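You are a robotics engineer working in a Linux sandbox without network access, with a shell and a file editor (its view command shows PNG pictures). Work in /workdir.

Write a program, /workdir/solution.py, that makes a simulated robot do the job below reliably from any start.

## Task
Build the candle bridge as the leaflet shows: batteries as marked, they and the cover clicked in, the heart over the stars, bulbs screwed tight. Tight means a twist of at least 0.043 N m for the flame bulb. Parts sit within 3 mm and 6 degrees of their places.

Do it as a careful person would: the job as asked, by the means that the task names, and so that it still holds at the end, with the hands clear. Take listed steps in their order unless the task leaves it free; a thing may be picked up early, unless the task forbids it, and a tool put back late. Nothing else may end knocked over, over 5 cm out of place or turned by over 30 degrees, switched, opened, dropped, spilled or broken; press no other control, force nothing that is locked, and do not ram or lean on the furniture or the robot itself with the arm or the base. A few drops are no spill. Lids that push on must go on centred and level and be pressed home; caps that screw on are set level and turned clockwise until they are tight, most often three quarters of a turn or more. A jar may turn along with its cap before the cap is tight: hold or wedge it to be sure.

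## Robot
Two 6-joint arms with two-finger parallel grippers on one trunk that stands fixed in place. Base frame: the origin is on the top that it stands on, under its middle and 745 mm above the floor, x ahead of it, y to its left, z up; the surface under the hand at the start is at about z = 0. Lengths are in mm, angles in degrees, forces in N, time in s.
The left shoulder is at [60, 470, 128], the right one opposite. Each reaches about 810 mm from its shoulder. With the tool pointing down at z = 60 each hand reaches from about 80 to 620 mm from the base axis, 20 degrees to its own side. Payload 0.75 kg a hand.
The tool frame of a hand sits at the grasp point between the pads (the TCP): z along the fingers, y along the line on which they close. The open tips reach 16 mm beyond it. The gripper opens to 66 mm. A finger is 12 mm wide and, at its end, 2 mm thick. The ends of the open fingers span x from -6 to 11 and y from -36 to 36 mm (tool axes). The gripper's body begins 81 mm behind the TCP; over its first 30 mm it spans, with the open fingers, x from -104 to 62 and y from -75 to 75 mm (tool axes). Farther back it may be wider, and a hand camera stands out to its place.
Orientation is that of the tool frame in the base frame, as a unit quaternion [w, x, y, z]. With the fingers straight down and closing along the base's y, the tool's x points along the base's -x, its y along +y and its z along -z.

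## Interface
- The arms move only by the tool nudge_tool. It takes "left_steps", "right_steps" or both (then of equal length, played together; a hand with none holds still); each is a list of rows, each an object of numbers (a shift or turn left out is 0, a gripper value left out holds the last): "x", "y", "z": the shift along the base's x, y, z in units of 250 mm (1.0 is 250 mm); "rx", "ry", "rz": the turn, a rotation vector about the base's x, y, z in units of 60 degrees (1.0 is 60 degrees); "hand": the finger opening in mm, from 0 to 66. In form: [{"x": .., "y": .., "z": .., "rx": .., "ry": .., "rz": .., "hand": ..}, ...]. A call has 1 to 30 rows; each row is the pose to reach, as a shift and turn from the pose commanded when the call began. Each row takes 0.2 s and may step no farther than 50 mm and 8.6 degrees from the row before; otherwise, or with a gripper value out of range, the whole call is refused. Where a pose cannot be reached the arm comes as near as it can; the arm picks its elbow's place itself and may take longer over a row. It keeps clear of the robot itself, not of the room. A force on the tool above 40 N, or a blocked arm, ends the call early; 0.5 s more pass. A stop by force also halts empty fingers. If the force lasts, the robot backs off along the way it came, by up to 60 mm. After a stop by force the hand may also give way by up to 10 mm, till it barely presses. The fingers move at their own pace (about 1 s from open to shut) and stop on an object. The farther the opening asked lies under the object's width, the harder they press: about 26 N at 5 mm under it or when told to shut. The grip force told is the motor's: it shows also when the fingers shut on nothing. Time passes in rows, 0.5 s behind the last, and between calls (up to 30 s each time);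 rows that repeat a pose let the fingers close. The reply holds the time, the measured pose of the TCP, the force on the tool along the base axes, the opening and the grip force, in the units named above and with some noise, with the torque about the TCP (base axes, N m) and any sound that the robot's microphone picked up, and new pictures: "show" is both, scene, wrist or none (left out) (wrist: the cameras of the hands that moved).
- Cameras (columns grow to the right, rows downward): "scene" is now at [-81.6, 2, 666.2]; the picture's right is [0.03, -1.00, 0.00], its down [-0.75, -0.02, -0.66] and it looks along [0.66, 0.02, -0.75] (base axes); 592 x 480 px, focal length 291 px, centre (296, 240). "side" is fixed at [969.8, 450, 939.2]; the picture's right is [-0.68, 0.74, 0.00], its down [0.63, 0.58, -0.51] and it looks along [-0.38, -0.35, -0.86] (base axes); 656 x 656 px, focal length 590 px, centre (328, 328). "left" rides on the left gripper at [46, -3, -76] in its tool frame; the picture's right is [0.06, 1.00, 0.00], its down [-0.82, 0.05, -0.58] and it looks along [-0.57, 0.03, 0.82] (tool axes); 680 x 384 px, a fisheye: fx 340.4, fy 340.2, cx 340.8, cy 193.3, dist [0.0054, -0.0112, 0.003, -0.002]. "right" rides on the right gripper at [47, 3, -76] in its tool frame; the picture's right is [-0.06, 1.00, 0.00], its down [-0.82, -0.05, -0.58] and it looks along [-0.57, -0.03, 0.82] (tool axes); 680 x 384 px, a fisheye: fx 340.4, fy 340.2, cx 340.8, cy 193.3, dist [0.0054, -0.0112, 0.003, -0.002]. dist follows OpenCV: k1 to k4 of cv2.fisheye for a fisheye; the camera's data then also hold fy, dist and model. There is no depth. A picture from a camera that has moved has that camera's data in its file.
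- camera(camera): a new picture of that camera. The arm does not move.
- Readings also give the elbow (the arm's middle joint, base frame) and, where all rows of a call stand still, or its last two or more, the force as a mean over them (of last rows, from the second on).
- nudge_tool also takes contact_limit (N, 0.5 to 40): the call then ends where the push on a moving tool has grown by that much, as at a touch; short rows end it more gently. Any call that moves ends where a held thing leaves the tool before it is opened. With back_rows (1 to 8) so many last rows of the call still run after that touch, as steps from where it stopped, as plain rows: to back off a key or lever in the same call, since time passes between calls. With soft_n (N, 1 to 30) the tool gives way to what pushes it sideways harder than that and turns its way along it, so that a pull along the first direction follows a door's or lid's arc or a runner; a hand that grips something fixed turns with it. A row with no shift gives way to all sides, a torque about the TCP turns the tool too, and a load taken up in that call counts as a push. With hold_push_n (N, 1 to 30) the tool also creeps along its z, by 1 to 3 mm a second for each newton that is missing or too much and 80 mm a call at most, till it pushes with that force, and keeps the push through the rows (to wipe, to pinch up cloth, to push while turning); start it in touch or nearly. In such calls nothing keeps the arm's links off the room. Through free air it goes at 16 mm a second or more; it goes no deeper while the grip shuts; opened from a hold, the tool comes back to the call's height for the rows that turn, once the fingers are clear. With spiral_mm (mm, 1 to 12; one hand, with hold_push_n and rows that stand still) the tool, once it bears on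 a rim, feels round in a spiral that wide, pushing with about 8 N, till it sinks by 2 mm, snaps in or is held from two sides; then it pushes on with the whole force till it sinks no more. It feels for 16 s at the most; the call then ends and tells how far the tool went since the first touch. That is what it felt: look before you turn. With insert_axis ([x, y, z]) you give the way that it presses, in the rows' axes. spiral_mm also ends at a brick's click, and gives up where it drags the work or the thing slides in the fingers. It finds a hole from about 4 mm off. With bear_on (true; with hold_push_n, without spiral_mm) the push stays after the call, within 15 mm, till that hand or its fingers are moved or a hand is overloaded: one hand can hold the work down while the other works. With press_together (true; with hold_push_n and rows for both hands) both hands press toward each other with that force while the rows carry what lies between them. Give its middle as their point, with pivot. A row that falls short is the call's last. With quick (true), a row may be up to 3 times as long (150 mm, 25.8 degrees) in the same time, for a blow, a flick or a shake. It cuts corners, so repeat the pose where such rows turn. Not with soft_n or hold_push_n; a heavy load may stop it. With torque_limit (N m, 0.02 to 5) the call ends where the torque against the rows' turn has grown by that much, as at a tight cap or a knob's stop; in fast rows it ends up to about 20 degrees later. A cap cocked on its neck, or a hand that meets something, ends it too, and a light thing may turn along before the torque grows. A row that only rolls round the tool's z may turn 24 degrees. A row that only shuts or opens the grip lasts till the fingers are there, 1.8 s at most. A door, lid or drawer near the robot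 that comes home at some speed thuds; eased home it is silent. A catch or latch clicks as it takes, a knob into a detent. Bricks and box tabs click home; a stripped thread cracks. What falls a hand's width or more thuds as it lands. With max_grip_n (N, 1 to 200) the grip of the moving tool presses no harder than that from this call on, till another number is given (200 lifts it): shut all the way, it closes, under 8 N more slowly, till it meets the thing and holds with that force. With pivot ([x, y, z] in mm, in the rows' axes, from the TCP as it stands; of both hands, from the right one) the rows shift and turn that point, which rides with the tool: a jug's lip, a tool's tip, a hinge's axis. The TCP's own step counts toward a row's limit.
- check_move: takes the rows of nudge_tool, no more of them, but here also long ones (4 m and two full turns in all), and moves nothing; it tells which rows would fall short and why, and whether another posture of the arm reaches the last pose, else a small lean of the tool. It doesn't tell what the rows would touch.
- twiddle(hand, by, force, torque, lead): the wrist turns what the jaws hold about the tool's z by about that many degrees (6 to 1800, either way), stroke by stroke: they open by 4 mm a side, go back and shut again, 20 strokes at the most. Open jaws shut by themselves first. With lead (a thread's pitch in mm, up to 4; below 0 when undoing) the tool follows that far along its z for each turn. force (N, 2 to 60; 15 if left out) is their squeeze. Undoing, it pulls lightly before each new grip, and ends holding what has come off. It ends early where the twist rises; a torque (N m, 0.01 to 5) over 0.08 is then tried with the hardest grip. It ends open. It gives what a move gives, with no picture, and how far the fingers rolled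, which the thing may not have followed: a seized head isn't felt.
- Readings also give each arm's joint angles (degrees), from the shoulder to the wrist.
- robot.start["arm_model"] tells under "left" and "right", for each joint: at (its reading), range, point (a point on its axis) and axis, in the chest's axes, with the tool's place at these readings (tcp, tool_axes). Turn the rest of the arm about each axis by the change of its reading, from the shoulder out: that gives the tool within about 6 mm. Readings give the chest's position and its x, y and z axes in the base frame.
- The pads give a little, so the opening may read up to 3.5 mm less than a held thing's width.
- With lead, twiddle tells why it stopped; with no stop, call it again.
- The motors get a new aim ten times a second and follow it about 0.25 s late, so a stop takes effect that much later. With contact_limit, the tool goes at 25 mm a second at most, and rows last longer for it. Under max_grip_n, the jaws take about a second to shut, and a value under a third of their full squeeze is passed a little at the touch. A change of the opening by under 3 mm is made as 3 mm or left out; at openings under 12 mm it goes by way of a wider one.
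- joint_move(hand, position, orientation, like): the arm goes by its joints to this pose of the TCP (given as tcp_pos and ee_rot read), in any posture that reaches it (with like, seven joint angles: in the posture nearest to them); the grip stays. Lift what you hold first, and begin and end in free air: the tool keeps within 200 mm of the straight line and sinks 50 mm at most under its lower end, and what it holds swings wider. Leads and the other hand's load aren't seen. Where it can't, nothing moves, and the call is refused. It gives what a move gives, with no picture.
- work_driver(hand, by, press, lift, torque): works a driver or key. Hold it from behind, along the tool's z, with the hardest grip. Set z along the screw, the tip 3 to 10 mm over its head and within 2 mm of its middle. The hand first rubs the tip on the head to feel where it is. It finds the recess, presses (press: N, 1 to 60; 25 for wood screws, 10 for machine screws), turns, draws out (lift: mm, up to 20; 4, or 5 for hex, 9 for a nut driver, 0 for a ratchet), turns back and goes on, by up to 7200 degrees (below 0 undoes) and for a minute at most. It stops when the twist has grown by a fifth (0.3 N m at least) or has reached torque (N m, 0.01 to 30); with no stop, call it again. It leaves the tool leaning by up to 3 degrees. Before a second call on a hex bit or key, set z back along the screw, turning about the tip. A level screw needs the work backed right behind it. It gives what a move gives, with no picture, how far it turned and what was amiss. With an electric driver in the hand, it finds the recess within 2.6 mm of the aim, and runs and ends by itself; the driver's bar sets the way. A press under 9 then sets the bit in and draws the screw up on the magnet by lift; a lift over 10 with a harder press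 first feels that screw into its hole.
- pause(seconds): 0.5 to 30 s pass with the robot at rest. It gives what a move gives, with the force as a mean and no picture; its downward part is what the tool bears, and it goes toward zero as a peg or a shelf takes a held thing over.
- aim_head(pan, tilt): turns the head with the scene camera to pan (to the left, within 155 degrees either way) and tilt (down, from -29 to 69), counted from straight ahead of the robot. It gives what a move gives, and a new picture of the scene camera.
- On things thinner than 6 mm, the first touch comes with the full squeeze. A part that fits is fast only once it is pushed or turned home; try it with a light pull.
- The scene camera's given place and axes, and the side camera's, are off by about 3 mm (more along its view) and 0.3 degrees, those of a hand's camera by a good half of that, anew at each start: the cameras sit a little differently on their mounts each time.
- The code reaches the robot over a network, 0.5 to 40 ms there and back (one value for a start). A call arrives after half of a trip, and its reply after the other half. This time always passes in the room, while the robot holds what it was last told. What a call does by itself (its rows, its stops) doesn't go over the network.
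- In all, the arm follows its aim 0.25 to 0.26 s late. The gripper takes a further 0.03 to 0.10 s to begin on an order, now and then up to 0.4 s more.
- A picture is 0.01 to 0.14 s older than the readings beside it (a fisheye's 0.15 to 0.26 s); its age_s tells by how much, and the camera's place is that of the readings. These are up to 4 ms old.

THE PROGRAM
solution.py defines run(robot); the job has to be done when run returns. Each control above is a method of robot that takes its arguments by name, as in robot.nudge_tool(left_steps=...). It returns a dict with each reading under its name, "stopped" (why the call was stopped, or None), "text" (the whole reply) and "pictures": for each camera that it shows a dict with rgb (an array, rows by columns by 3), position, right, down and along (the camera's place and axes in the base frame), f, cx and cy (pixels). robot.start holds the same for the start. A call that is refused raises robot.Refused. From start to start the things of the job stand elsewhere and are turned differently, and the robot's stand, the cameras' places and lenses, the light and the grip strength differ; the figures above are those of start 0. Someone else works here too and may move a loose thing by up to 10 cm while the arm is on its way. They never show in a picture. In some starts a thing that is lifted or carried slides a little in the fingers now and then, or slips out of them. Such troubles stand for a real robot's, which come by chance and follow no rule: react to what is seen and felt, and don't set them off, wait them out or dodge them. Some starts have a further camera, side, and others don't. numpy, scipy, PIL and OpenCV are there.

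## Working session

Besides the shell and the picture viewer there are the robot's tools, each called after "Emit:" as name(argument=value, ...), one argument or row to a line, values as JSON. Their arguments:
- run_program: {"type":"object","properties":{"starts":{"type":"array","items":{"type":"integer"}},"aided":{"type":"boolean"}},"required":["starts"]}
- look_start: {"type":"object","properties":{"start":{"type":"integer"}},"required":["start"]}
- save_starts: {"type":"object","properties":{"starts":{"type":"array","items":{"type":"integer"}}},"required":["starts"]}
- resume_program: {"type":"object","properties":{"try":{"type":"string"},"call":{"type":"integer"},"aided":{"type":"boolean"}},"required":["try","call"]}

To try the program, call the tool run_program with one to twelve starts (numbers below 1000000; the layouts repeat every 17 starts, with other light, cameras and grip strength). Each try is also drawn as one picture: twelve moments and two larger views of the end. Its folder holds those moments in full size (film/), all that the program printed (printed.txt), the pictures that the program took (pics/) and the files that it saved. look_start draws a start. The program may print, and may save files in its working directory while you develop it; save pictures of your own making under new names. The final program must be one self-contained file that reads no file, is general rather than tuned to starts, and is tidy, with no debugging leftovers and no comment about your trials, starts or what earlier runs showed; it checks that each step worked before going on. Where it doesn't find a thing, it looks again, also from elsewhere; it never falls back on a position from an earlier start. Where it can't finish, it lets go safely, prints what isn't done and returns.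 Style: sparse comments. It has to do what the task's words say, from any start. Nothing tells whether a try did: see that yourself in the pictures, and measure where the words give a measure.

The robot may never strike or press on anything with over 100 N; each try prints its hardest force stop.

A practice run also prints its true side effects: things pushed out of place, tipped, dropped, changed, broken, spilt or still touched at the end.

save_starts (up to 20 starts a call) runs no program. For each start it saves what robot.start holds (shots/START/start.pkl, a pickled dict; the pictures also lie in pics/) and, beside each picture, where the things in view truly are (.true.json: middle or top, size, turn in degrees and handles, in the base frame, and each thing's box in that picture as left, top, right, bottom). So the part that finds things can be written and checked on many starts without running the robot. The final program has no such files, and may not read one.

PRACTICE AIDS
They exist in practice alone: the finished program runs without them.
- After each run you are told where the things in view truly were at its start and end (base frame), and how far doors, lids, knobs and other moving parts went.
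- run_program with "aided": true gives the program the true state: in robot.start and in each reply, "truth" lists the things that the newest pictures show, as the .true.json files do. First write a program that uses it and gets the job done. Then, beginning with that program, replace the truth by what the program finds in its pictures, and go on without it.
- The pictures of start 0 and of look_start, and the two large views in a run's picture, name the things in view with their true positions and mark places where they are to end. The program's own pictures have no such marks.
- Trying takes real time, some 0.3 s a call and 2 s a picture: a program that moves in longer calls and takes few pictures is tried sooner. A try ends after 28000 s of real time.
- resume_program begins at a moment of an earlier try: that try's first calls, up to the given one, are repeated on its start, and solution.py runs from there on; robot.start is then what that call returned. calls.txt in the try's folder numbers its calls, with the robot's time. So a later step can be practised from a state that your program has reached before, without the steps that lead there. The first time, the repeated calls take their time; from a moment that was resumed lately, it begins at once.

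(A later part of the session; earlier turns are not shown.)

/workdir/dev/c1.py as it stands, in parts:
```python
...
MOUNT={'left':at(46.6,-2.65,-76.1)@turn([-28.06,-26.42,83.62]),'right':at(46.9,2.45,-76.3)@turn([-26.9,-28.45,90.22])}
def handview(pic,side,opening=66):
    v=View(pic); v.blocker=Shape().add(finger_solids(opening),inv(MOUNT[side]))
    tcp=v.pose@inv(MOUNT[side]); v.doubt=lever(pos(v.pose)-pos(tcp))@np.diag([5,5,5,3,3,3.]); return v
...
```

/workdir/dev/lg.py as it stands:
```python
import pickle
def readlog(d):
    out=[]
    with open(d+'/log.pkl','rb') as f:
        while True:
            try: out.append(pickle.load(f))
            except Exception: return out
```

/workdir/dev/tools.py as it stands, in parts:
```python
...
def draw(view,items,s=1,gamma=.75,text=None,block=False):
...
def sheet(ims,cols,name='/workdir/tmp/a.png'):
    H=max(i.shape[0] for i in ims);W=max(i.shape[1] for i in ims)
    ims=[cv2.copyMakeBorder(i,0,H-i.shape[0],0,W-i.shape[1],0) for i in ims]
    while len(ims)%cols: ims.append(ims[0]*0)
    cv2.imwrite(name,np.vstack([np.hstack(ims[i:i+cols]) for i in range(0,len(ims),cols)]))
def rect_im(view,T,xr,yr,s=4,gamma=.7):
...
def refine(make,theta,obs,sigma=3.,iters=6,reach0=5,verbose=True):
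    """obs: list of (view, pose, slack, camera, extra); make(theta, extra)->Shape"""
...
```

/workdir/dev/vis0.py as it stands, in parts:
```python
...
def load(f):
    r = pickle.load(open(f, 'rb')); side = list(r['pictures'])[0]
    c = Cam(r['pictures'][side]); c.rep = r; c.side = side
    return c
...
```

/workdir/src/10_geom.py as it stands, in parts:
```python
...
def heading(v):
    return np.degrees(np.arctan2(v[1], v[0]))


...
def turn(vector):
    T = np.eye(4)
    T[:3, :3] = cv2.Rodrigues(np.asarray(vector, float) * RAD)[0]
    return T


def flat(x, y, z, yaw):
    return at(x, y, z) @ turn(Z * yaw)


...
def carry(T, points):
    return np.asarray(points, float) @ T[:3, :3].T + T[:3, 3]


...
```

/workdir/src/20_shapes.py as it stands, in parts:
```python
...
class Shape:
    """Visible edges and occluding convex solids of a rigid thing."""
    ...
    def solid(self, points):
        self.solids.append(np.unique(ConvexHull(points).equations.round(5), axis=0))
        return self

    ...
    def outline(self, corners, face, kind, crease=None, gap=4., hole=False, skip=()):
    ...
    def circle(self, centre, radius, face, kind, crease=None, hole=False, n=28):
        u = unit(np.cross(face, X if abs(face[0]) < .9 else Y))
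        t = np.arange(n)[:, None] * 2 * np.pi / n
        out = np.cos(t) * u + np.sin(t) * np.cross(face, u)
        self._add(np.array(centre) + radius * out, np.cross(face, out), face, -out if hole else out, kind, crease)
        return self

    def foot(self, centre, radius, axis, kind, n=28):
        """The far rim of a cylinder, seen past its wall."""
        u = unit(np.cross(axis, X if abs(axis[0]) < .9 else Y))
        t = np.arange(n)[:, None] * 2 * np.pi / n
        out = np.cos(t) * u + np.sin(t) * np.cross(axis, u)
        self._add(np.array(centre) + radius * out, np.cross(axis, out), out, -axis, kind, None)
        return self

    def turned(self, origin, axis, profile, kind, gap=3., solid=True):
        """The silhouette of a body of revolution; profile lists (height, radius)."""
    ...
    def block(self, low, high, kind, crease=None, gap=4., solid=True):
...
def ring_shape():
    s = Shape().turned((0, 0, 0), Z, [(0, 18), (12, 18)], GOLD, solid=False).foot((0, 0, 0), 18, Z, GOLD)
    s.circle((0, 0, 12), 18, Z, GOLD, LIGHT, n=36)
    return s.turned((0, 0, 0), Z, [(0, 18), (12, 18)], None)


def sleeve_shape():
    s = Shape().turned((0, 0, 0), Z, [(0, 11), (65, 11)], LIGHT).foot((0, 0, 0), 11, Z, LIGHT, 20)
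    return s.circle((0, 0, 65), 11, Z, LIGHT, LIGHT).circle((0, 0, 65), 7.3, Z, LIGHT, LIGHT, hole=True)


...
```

```bash
cd /workdir; cat > dev/f2.py <<'E'
from tools import *
from c1 import MOUNT,handview
from scipy.interpolate import PchipInterpolator
def things(s):
    th={}
    for f in glob.glob(f'shots/{s}/pics/*.true.json'):
        for t in json.load(open(f))['things']: th[(t['name'],tuple(t['centre']))]=t
    return list(th.values())
def frame(s):
    r=np.array(sorted([t['centre'] for t in things(s) if t['name']=='drip ring'])); q=np.array(sorted([t['centre'] for t in things(s) if t['name']=='candle sleeve']))
    c=(r.mean(0)+q.mean(0))/2; yaw=heading(r[-1]-r[0]+q[-1]-q[0]); return flat(c[0],c[1],4,yaw)@at(0,37.5,0)
def base(_=None,__=None):
    s=Shape()
    for i in range(-2,3): s.add(ring_shape(),at(64*i,-75,0)).add(sleeve_shape(),at(64*i,0,0))
    return s
def views():
    out=[]
    for n in range(15,22):
        r=pickle.load(open(f'runs/004_start13/v{n}.pkl','rb')); out.append((handview(r['pictures']['left'],'left'),frame(13)))
    for s in (2,3,15):
        D=[d for d in pickle.load(open(f'tmp/cal_005_start{s}.pkl','rb')) if d[0]=='left' and d[1][1,3]>290]
        out+=[(handview(d[5],'left',d[6]['left_opening']),frame(s)) for d in D[:6]]
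    return out
if __name__=='__main__':
    V=views(); ims=[]
    for v,T in V[:7]:
        f=Fit(v,base(),T,np.zeros((6,0))); print(f.matched,f.seen,f.scatter); v.pose=f.camera
    for k in (2,3,4):
        v,T=V[k]
        for i in ((-2,) if k<4 else (-2,-1)):
            B=T@at(64*i,75,0); d=pos(B)-pos(v.pose); P=at(*pos(B))@turn(Z*(heading(d)-90))@turn(X*90)
            ims.append(rect_im(v,P,(-20,20),(-12,62),s=10,gamma=.55))
    v,T=V[5]; B=T@at(-128,-75,0); ims.append(rect_im(v,B@at(0,0,12),(-24,24),(-30,30),s=10,gamma=.55))
    v,T=V[6]; ims.append(rect_im(v,B@at(0,0,3),(-24,24),(-30,30),s=10,gamma=.55))
    sheet(ims,3)
E
python3 dev/f2.py
```

```text
306 400 0.39619477904955785
485 629 0.47903266255483373
169 213 0.3288219708337095
237 337 0.45058042777492907
440 615 0.5363850569473452
254 370 0.417956476589792
616 723 0.4157910867841982
```

View /workdir/tmp/a.png

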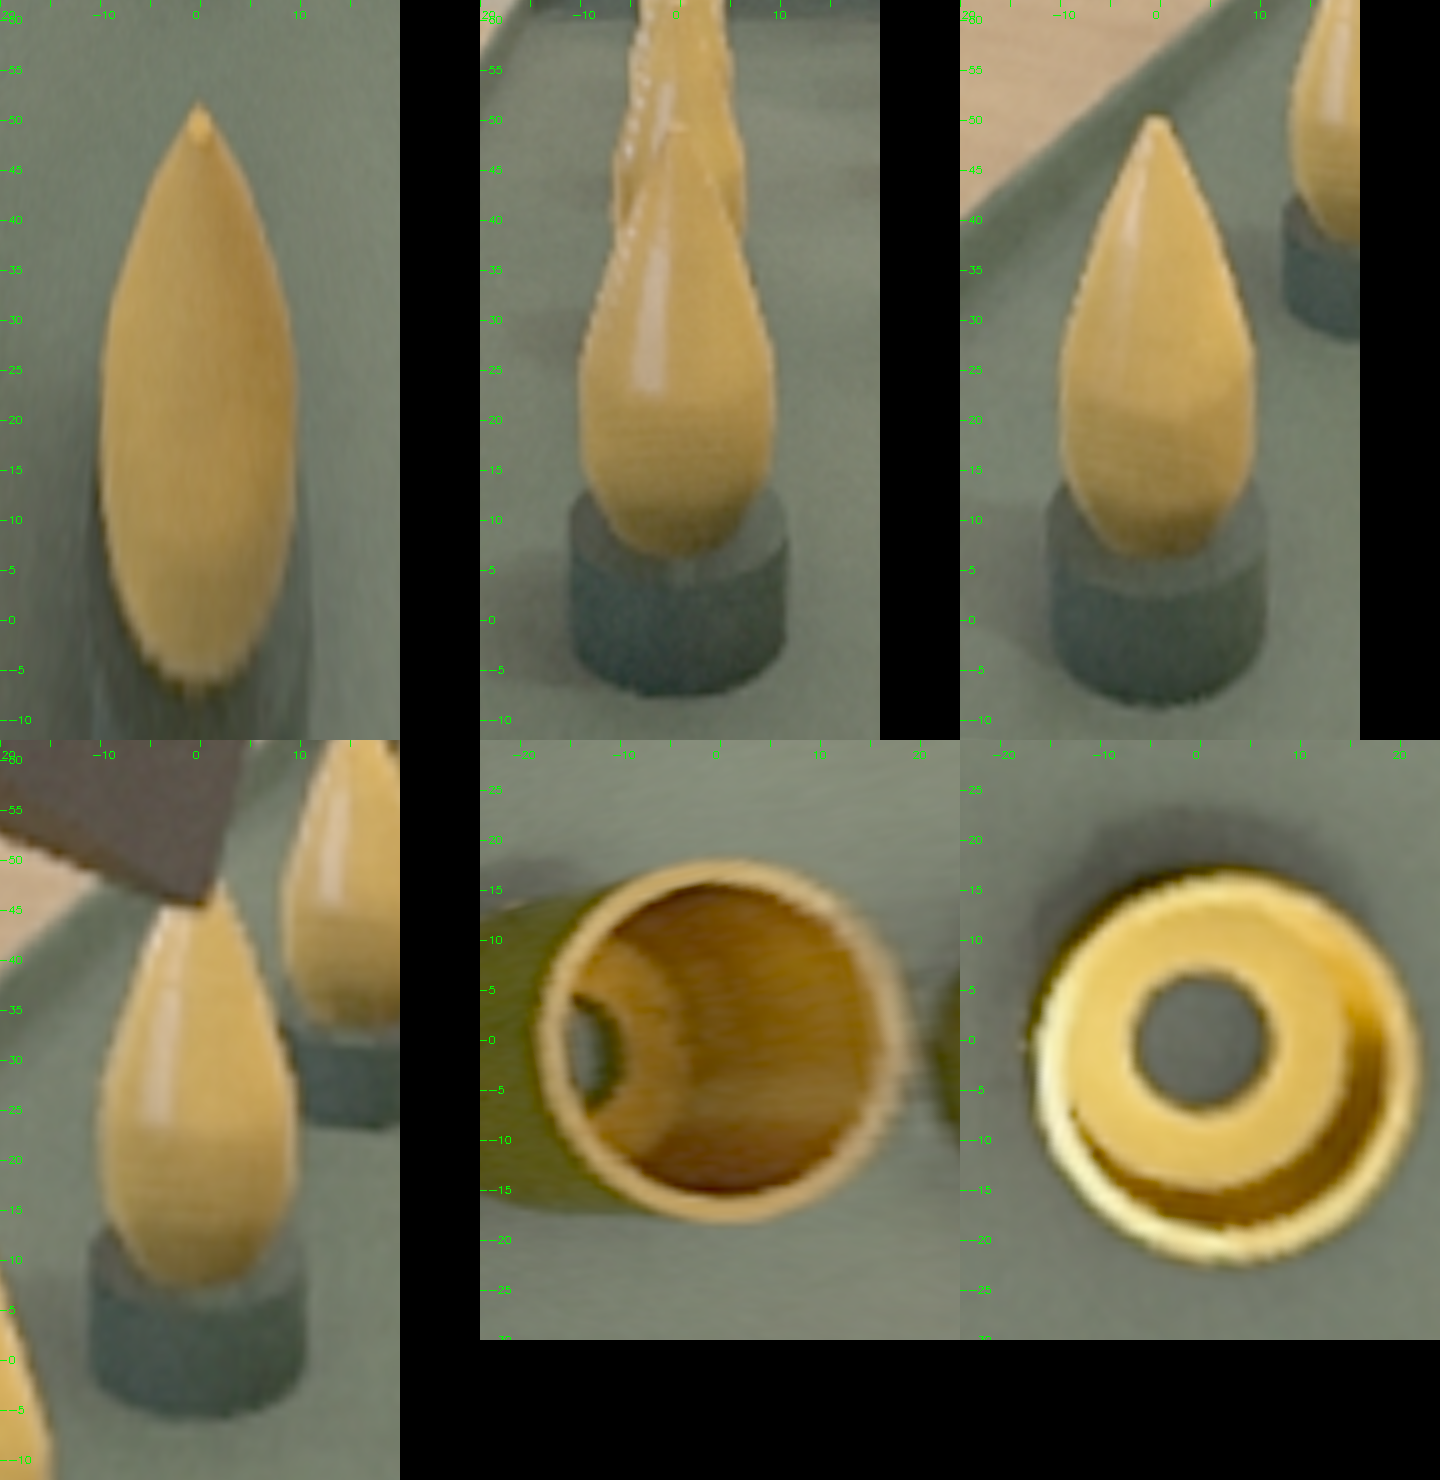

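```bash
cd /workdir; cat > dev/f3.py <<'E'
from f2 import *
HS=[10,13,17,22,27,33,39,45,50]
def make(t,_):
    rim,hole,floor,bore,dy1,dy2,dx2,RR,SR=t[:9]
    ring=Shape().turned((0,0,0),Z,[(0,RR),(12,RR)],GOLD,solid=False).foot((0,0,0),RR,Z,GOLD)
    ring.circle((0,0,12),RR,Z,GOLD,LIGHT,n=36).circle((0,0,12),rim,Z,LIGHT,LIGHT,hole=True,n=32).circle((0,0,floor),hole,Z,GOLD,LIGHT,hole=True,n=20)
    for k in range(8): ring.solid(carry(turn(Z*45*k),[(r,g*r*.414,z) for r in (rim,RR-1.2) for g in (-1,1) for z in (0,12)]))
    sl=Shape().turned((0,0,0),Z,[(0,SR),(65,SR)],LIGHT).foot((0,0,0),SR,Z,LIGHT,20).circle((0,0,65),SR,Z,LIGHT,LIGHT).circle((0,0,65),bore,Z,LIGHT,LIGHT,hole=True)
    h=np.linspace(10,50,21); b=Shape().turned((0,0,0),Z,np.c_[h,PchipInterpolator(HS,t[9:])(h)],GOLD,gap=1.5)
    s=Shape()
    for i in range(-2,3): s.add(ring,at(64*i,-dy1,0)).add(sl,at(64*i,0,0)).add(b,at(64*i+dx2,dy2,0))
    return s
V=views()
obs=[(v,T,np.zeros((6,0)),True,None) for v,T in V[:13]]
th,fits=refine(make,[15.3,7,3,7.3,75,75,0,18,11, 5.5,7.6,9.2,9.8,9.2,7.6,5.7,3.2,.9],obs,sigma=[1,1,1,1,1,1,1,.3,.3]+[1]*9,iters=4,reach0=4)
sheet([draw(o[0],[f],2,.6)[:500,200:1160] for f,o in list(zip(fits,obs))[2:6]],2)
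E
time python3 dev/f3.py; python3 - <<'E'
import cv2,numpy as np,pickle
ims=[list(pickle.load(open(f'/workdir/runs/004_start13/v{n}.pkl','rb'))['pictures'].values())[0]['rgb'][:,:,::-1] for n in range(22,34)]
ims=[(255*(i/255.)**.7).astype(np.uint8) for i in ims]
cv2.imwrite('/workdir/tmp/b.png',np.vstack([np.hstack(ims[i:i+3]) for i in (0,3,6,9)]))
E
```

```text
0 [15.63  7.29  3.09  7.32 75.01 75.12 -0.02 18.05 10.9   5.9   7.6   9.5   9.69  9.47  7.66  5.86  3.27  0.96] [8145, 9842]
1 [15.72  7.3   3.11  7.31 75.03 75.11 -0.04 18.08 10.91  6.    7.6   9.48  9.67  9.43  7.65  5.84  3.27  0.95] [8213, 9876]
2 [15.75  7.31  3.14  7.3  75.02 75.1  -0.03 18.09 10.91  6.05  7.61  9.49  9.67  9.42  7.64  5.83  3.25  0.94] [8202, 9884]
3 [15.76  7.31  3.14  7.3  75.02 75.1  -0.04 18.09 10.91  6.06  7.61  9.49  9.67  9.42  7.64  5.82  3.24  0.94] [8189, 9884]
sd [0.03 0.04 0.08 0.04 0.05 0.05 0.05 0.02 0.02 0.23 0.12 0.08 0.05 0.05 0.06 0.06 0.07 0.13]
real	0m25.971s
user	0m25.619s
sys	0m0.780s
```

View /workdir/tmp/b.png

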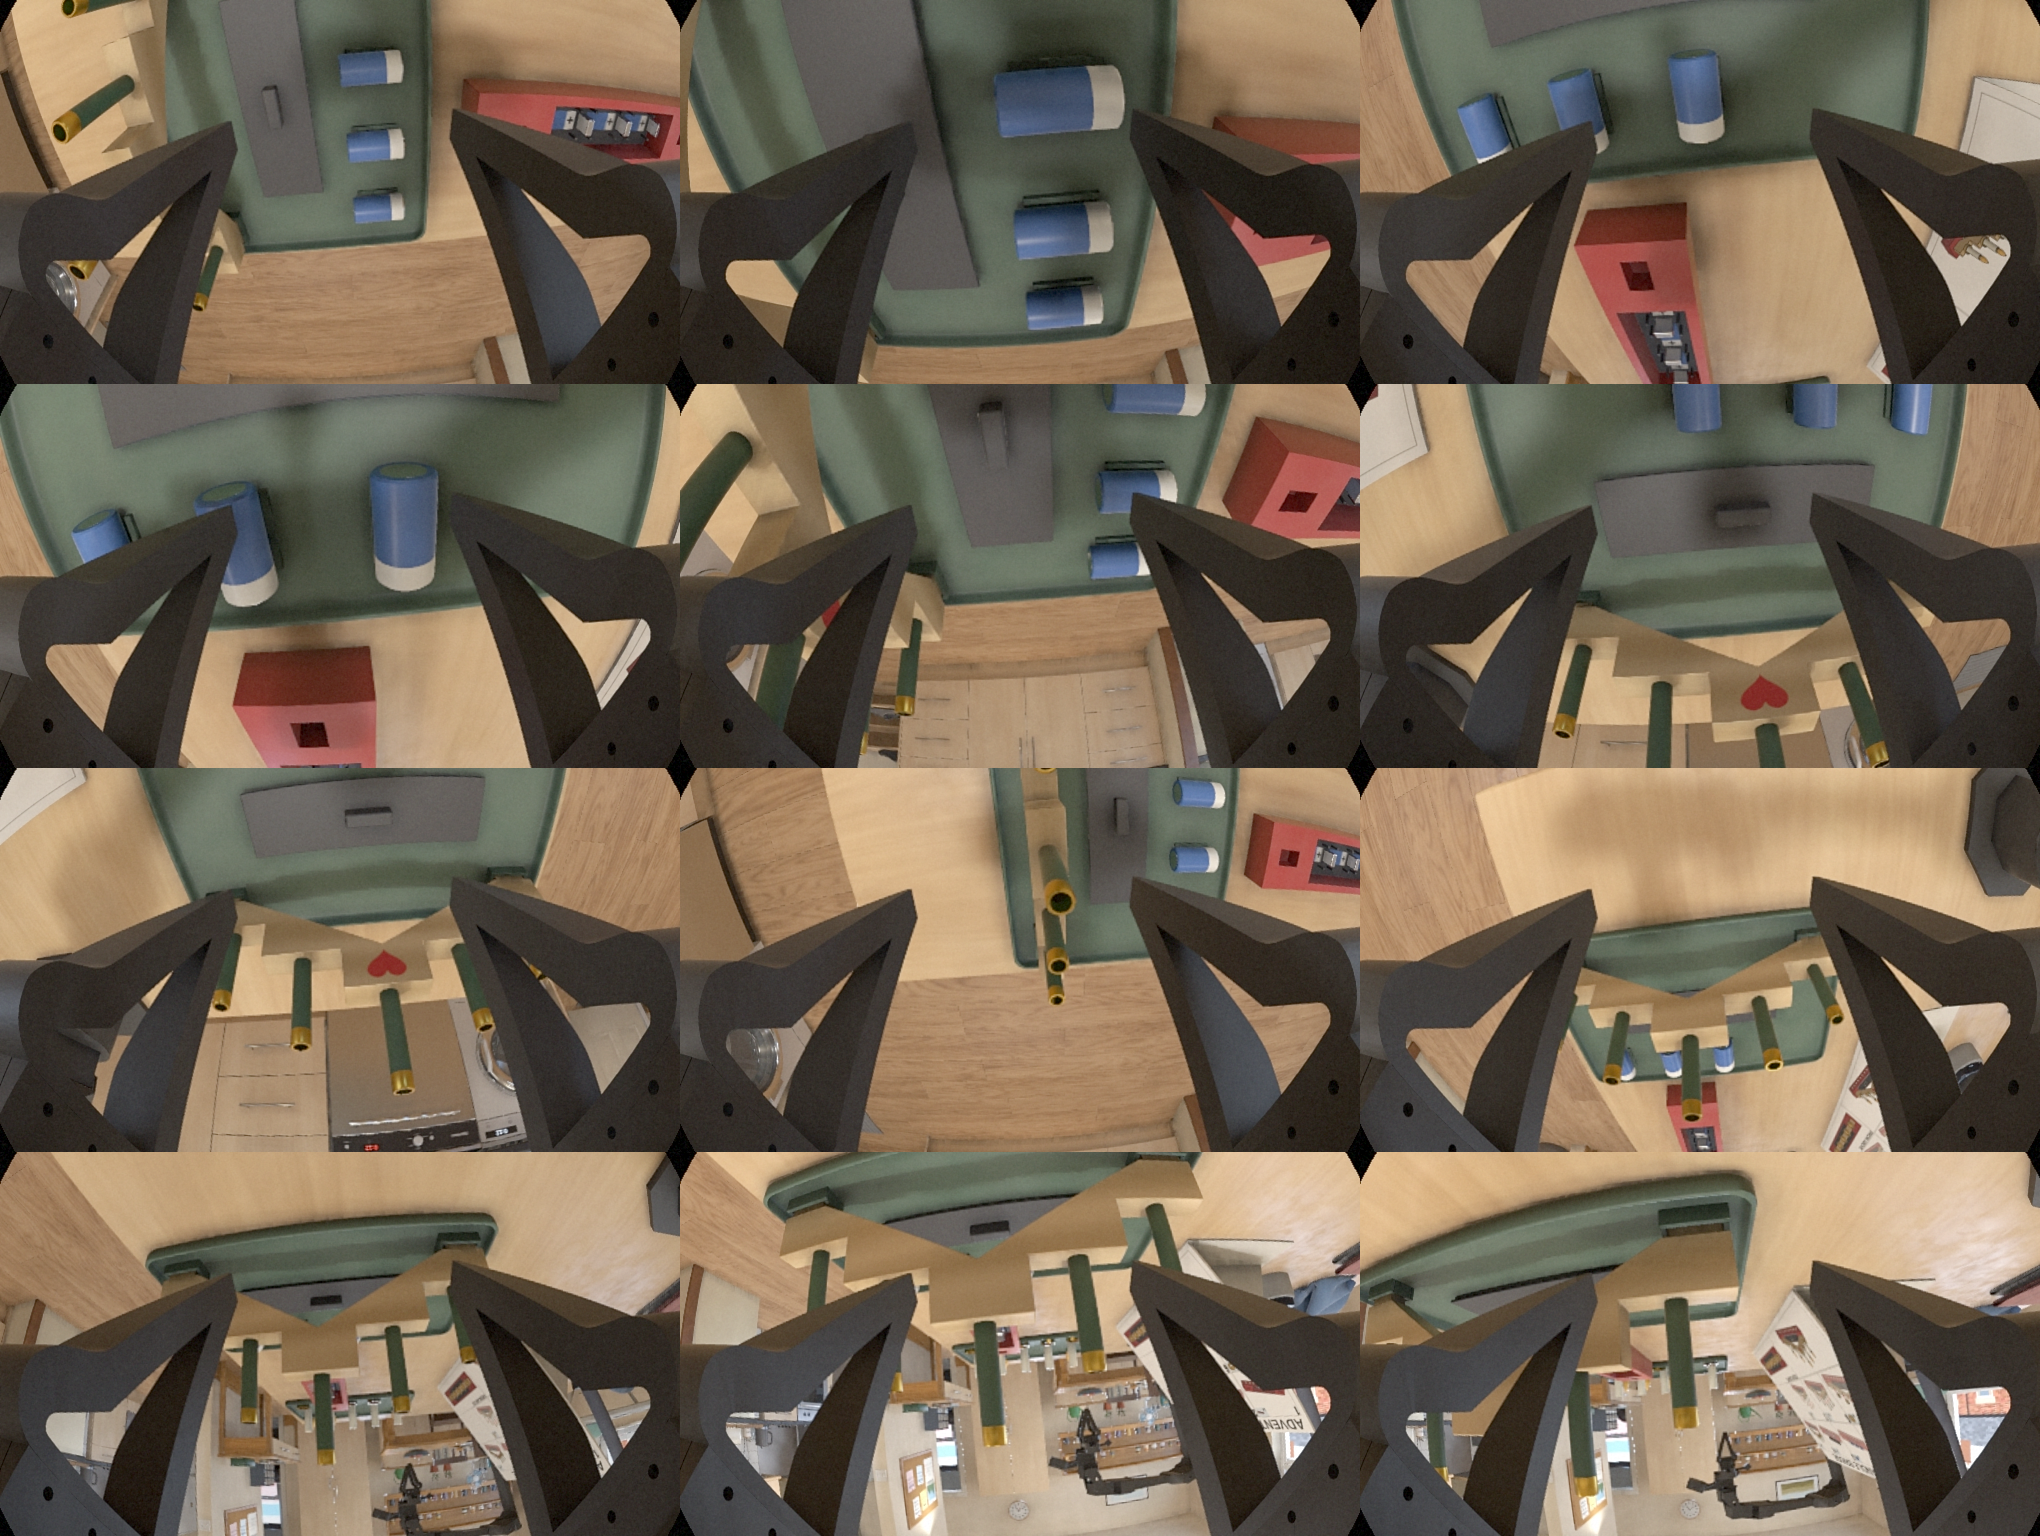

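```bash
cd /workdir; cat > dev/f4.py <<'E'
from f2 import *
def rframe(s):
    t=[t for t in things(s) if t['name']=='battery cover'][0]; return flat(t['centre'][0],t['centre'][1],4,t['yaw']+180)
names='cx cp cy cz cr cm cb cpl pl tl tw th ay az s1 s2 s3 e1 e2 apex foot pr pt br sock w'.split()
def make(t,_):
    cx,cp,cy,cz,cr,cm,cb,cpl,pl,tl,tw,th,ay,az,s1,s2,s3,e1,e2,apex,foot,pr,pt,br,sock,w=t
    c=Shape().turned((0,0,0),X,[(cm+1,cr),(cb-1,cr)],BLUE,solid=False).turned((0,0,0),X,[(cb+1,cr),(cpl-1,cr)],LIGHT,solid=False)
    c.foot((cm,0,0),cr-.5,X,BLUE).foot((cb,0,0),cr,-X,BLUE).foot((cpl,0,0),cr-.5,-X,LIGHT).turned((0,0,0),X,[(cm,cr),(cpl,cr)],None)
    cov=Shape().block((-95,-30,0),(95,30,pl),GREY,gap=4).block((-tl,-tw,pl),(tl,tw,th),ANY,ANY,gap=2)
    s=Shape()
    half=[(0,apex),(foot,0),(155,0),(155,s1),(e2,s1),(e2,s2),(e1,s2),(e1,s3)]
    profile=half+[(-x,z) for x,z in half[:0:-1]]
    for y in (-w,w): s.outline([(x,y,z) for x,z in profile],Y*np.sign(y),ANY,ANY,gap=5)
    for g in (-1,1):
        for piece in ([(0,apex),(e1,apex*(1-e1/foot)),(e1,s3),(0,s3)],[(e1,apex*(1-e1/foot)),(e2,apex*(1-e2/foot)),(e2,s2),(e1,s2)],[(e2,apex*(1-e2/foot)),(foot,0),(155,0),(155,s1),(e2,s1)]):
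            s.solid([(g*x,y,z) for x,z in piece for y in (-w,w)])
    for x,z in zip(POSTS,(s1,s2,s3,s2,s1)):
        s.turned((x,0,z),Z,[(1,pr),(pt-br-1,pr)],ANY,solid=False).foot((x,0,z),pr,Z,DARK,12)
        s.turned((x,0,z),Z,[(pt-br+1,pr),(pt-1,pr)],GOLD,solid=False).turned((x,0,z),Z,[(0,pr),(pt,pr)],None)
        s.foot((x,0,z+pt-br),pr,Z,GOLD,14).circle((x,0,z+pt),sock,Z,LIGHT,LIGHT,hole=True,n=16).circle((x,0,z+pt),pr,Z,GOLD,None,n=16)
    W=Shape().add(cov).add(s,at(0,ay,az))
    for i in (-1,0,1): W.add(c,flat(cx+cp*i,cy,cz,90))
    return W
obs=[]
for n in range(22,34):
    r=pickle.load(open(f'runs/004_start13/v{n}.pkl','rb')); obs.append((handview(r['pictures']['right'],'right'),rframe(13),np.zeros((6,0)),True,None))
t0=[45,70,83.5,13,13,-24.5,13,24,3,18,5,21,-77,18,35,70,105,30,90,68,116,6,70,12,4.7,12]
sg=np.full(len(t0),1.5); sg[1]=.01
th,fits=refine(make,t0,obs,sigma=sg,iters=5,reach0=5,verbose=False)
print({n:round(v,2) for n,v in zip(names,th)},[(f.matched,f.seen) for f in fits])
sheet([draw(obs[i][0],[fits[i]],2,.6)[:768,200:1160] for i in (1,5,10,11)],2)
E
time python3 dev/f4.py
```

```text
sd [0.12 0.01 0.75 0.32 0.03 0.75 0.75 0.75 0.24 0.12 0.08 0.25 0.14 0.28 0.19 0.2  0.21 0.09 0.16 0.23 0.37 0.02 0.13 0.13 0.07 0.12]
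{'cx': np.float64(45.86), 'cp': np.float64(70.0), 'cy': np.float64(82.45), 'cz': np.float64(10.74), 'cr': np.float64(13.07), 'cm': np.float64(-23.77), 'cb': np.float64(11.68), 'cpl': np.float64(23.54), 'pl': np.float64(4.89), 'tl': np.float64(17.4), 'tw': np.float64(5.39), 'th': np.float64(17.28), 'ay': np.float64(-76.92), 'az': np.float64(16.21), 's1': np.float64(34.05), 's2': np.float64(69.03), 's3': np.float64(104.06), 'e1': np.float64(29.8), 'e2': np.float64(89.65), 'apex': np.float64(68.04), 'foot': np.float64(114.81), 'pr': np.float64(6.54), 'pt': np.float64(70.47), 'br': np.float64(11.32), 'sock': np.float64(4.7), 'w': np.float64(12.12)} [(481, 574), (233, 301), (147, 175), (128, 158), (298, 366), (343, 433), (370, 467), (407, 483), (492, 540), (375, 495), (423, 531), (177, 252)]
real	0m30.255s
user	0m29.788s
sys	0m0.870s
```

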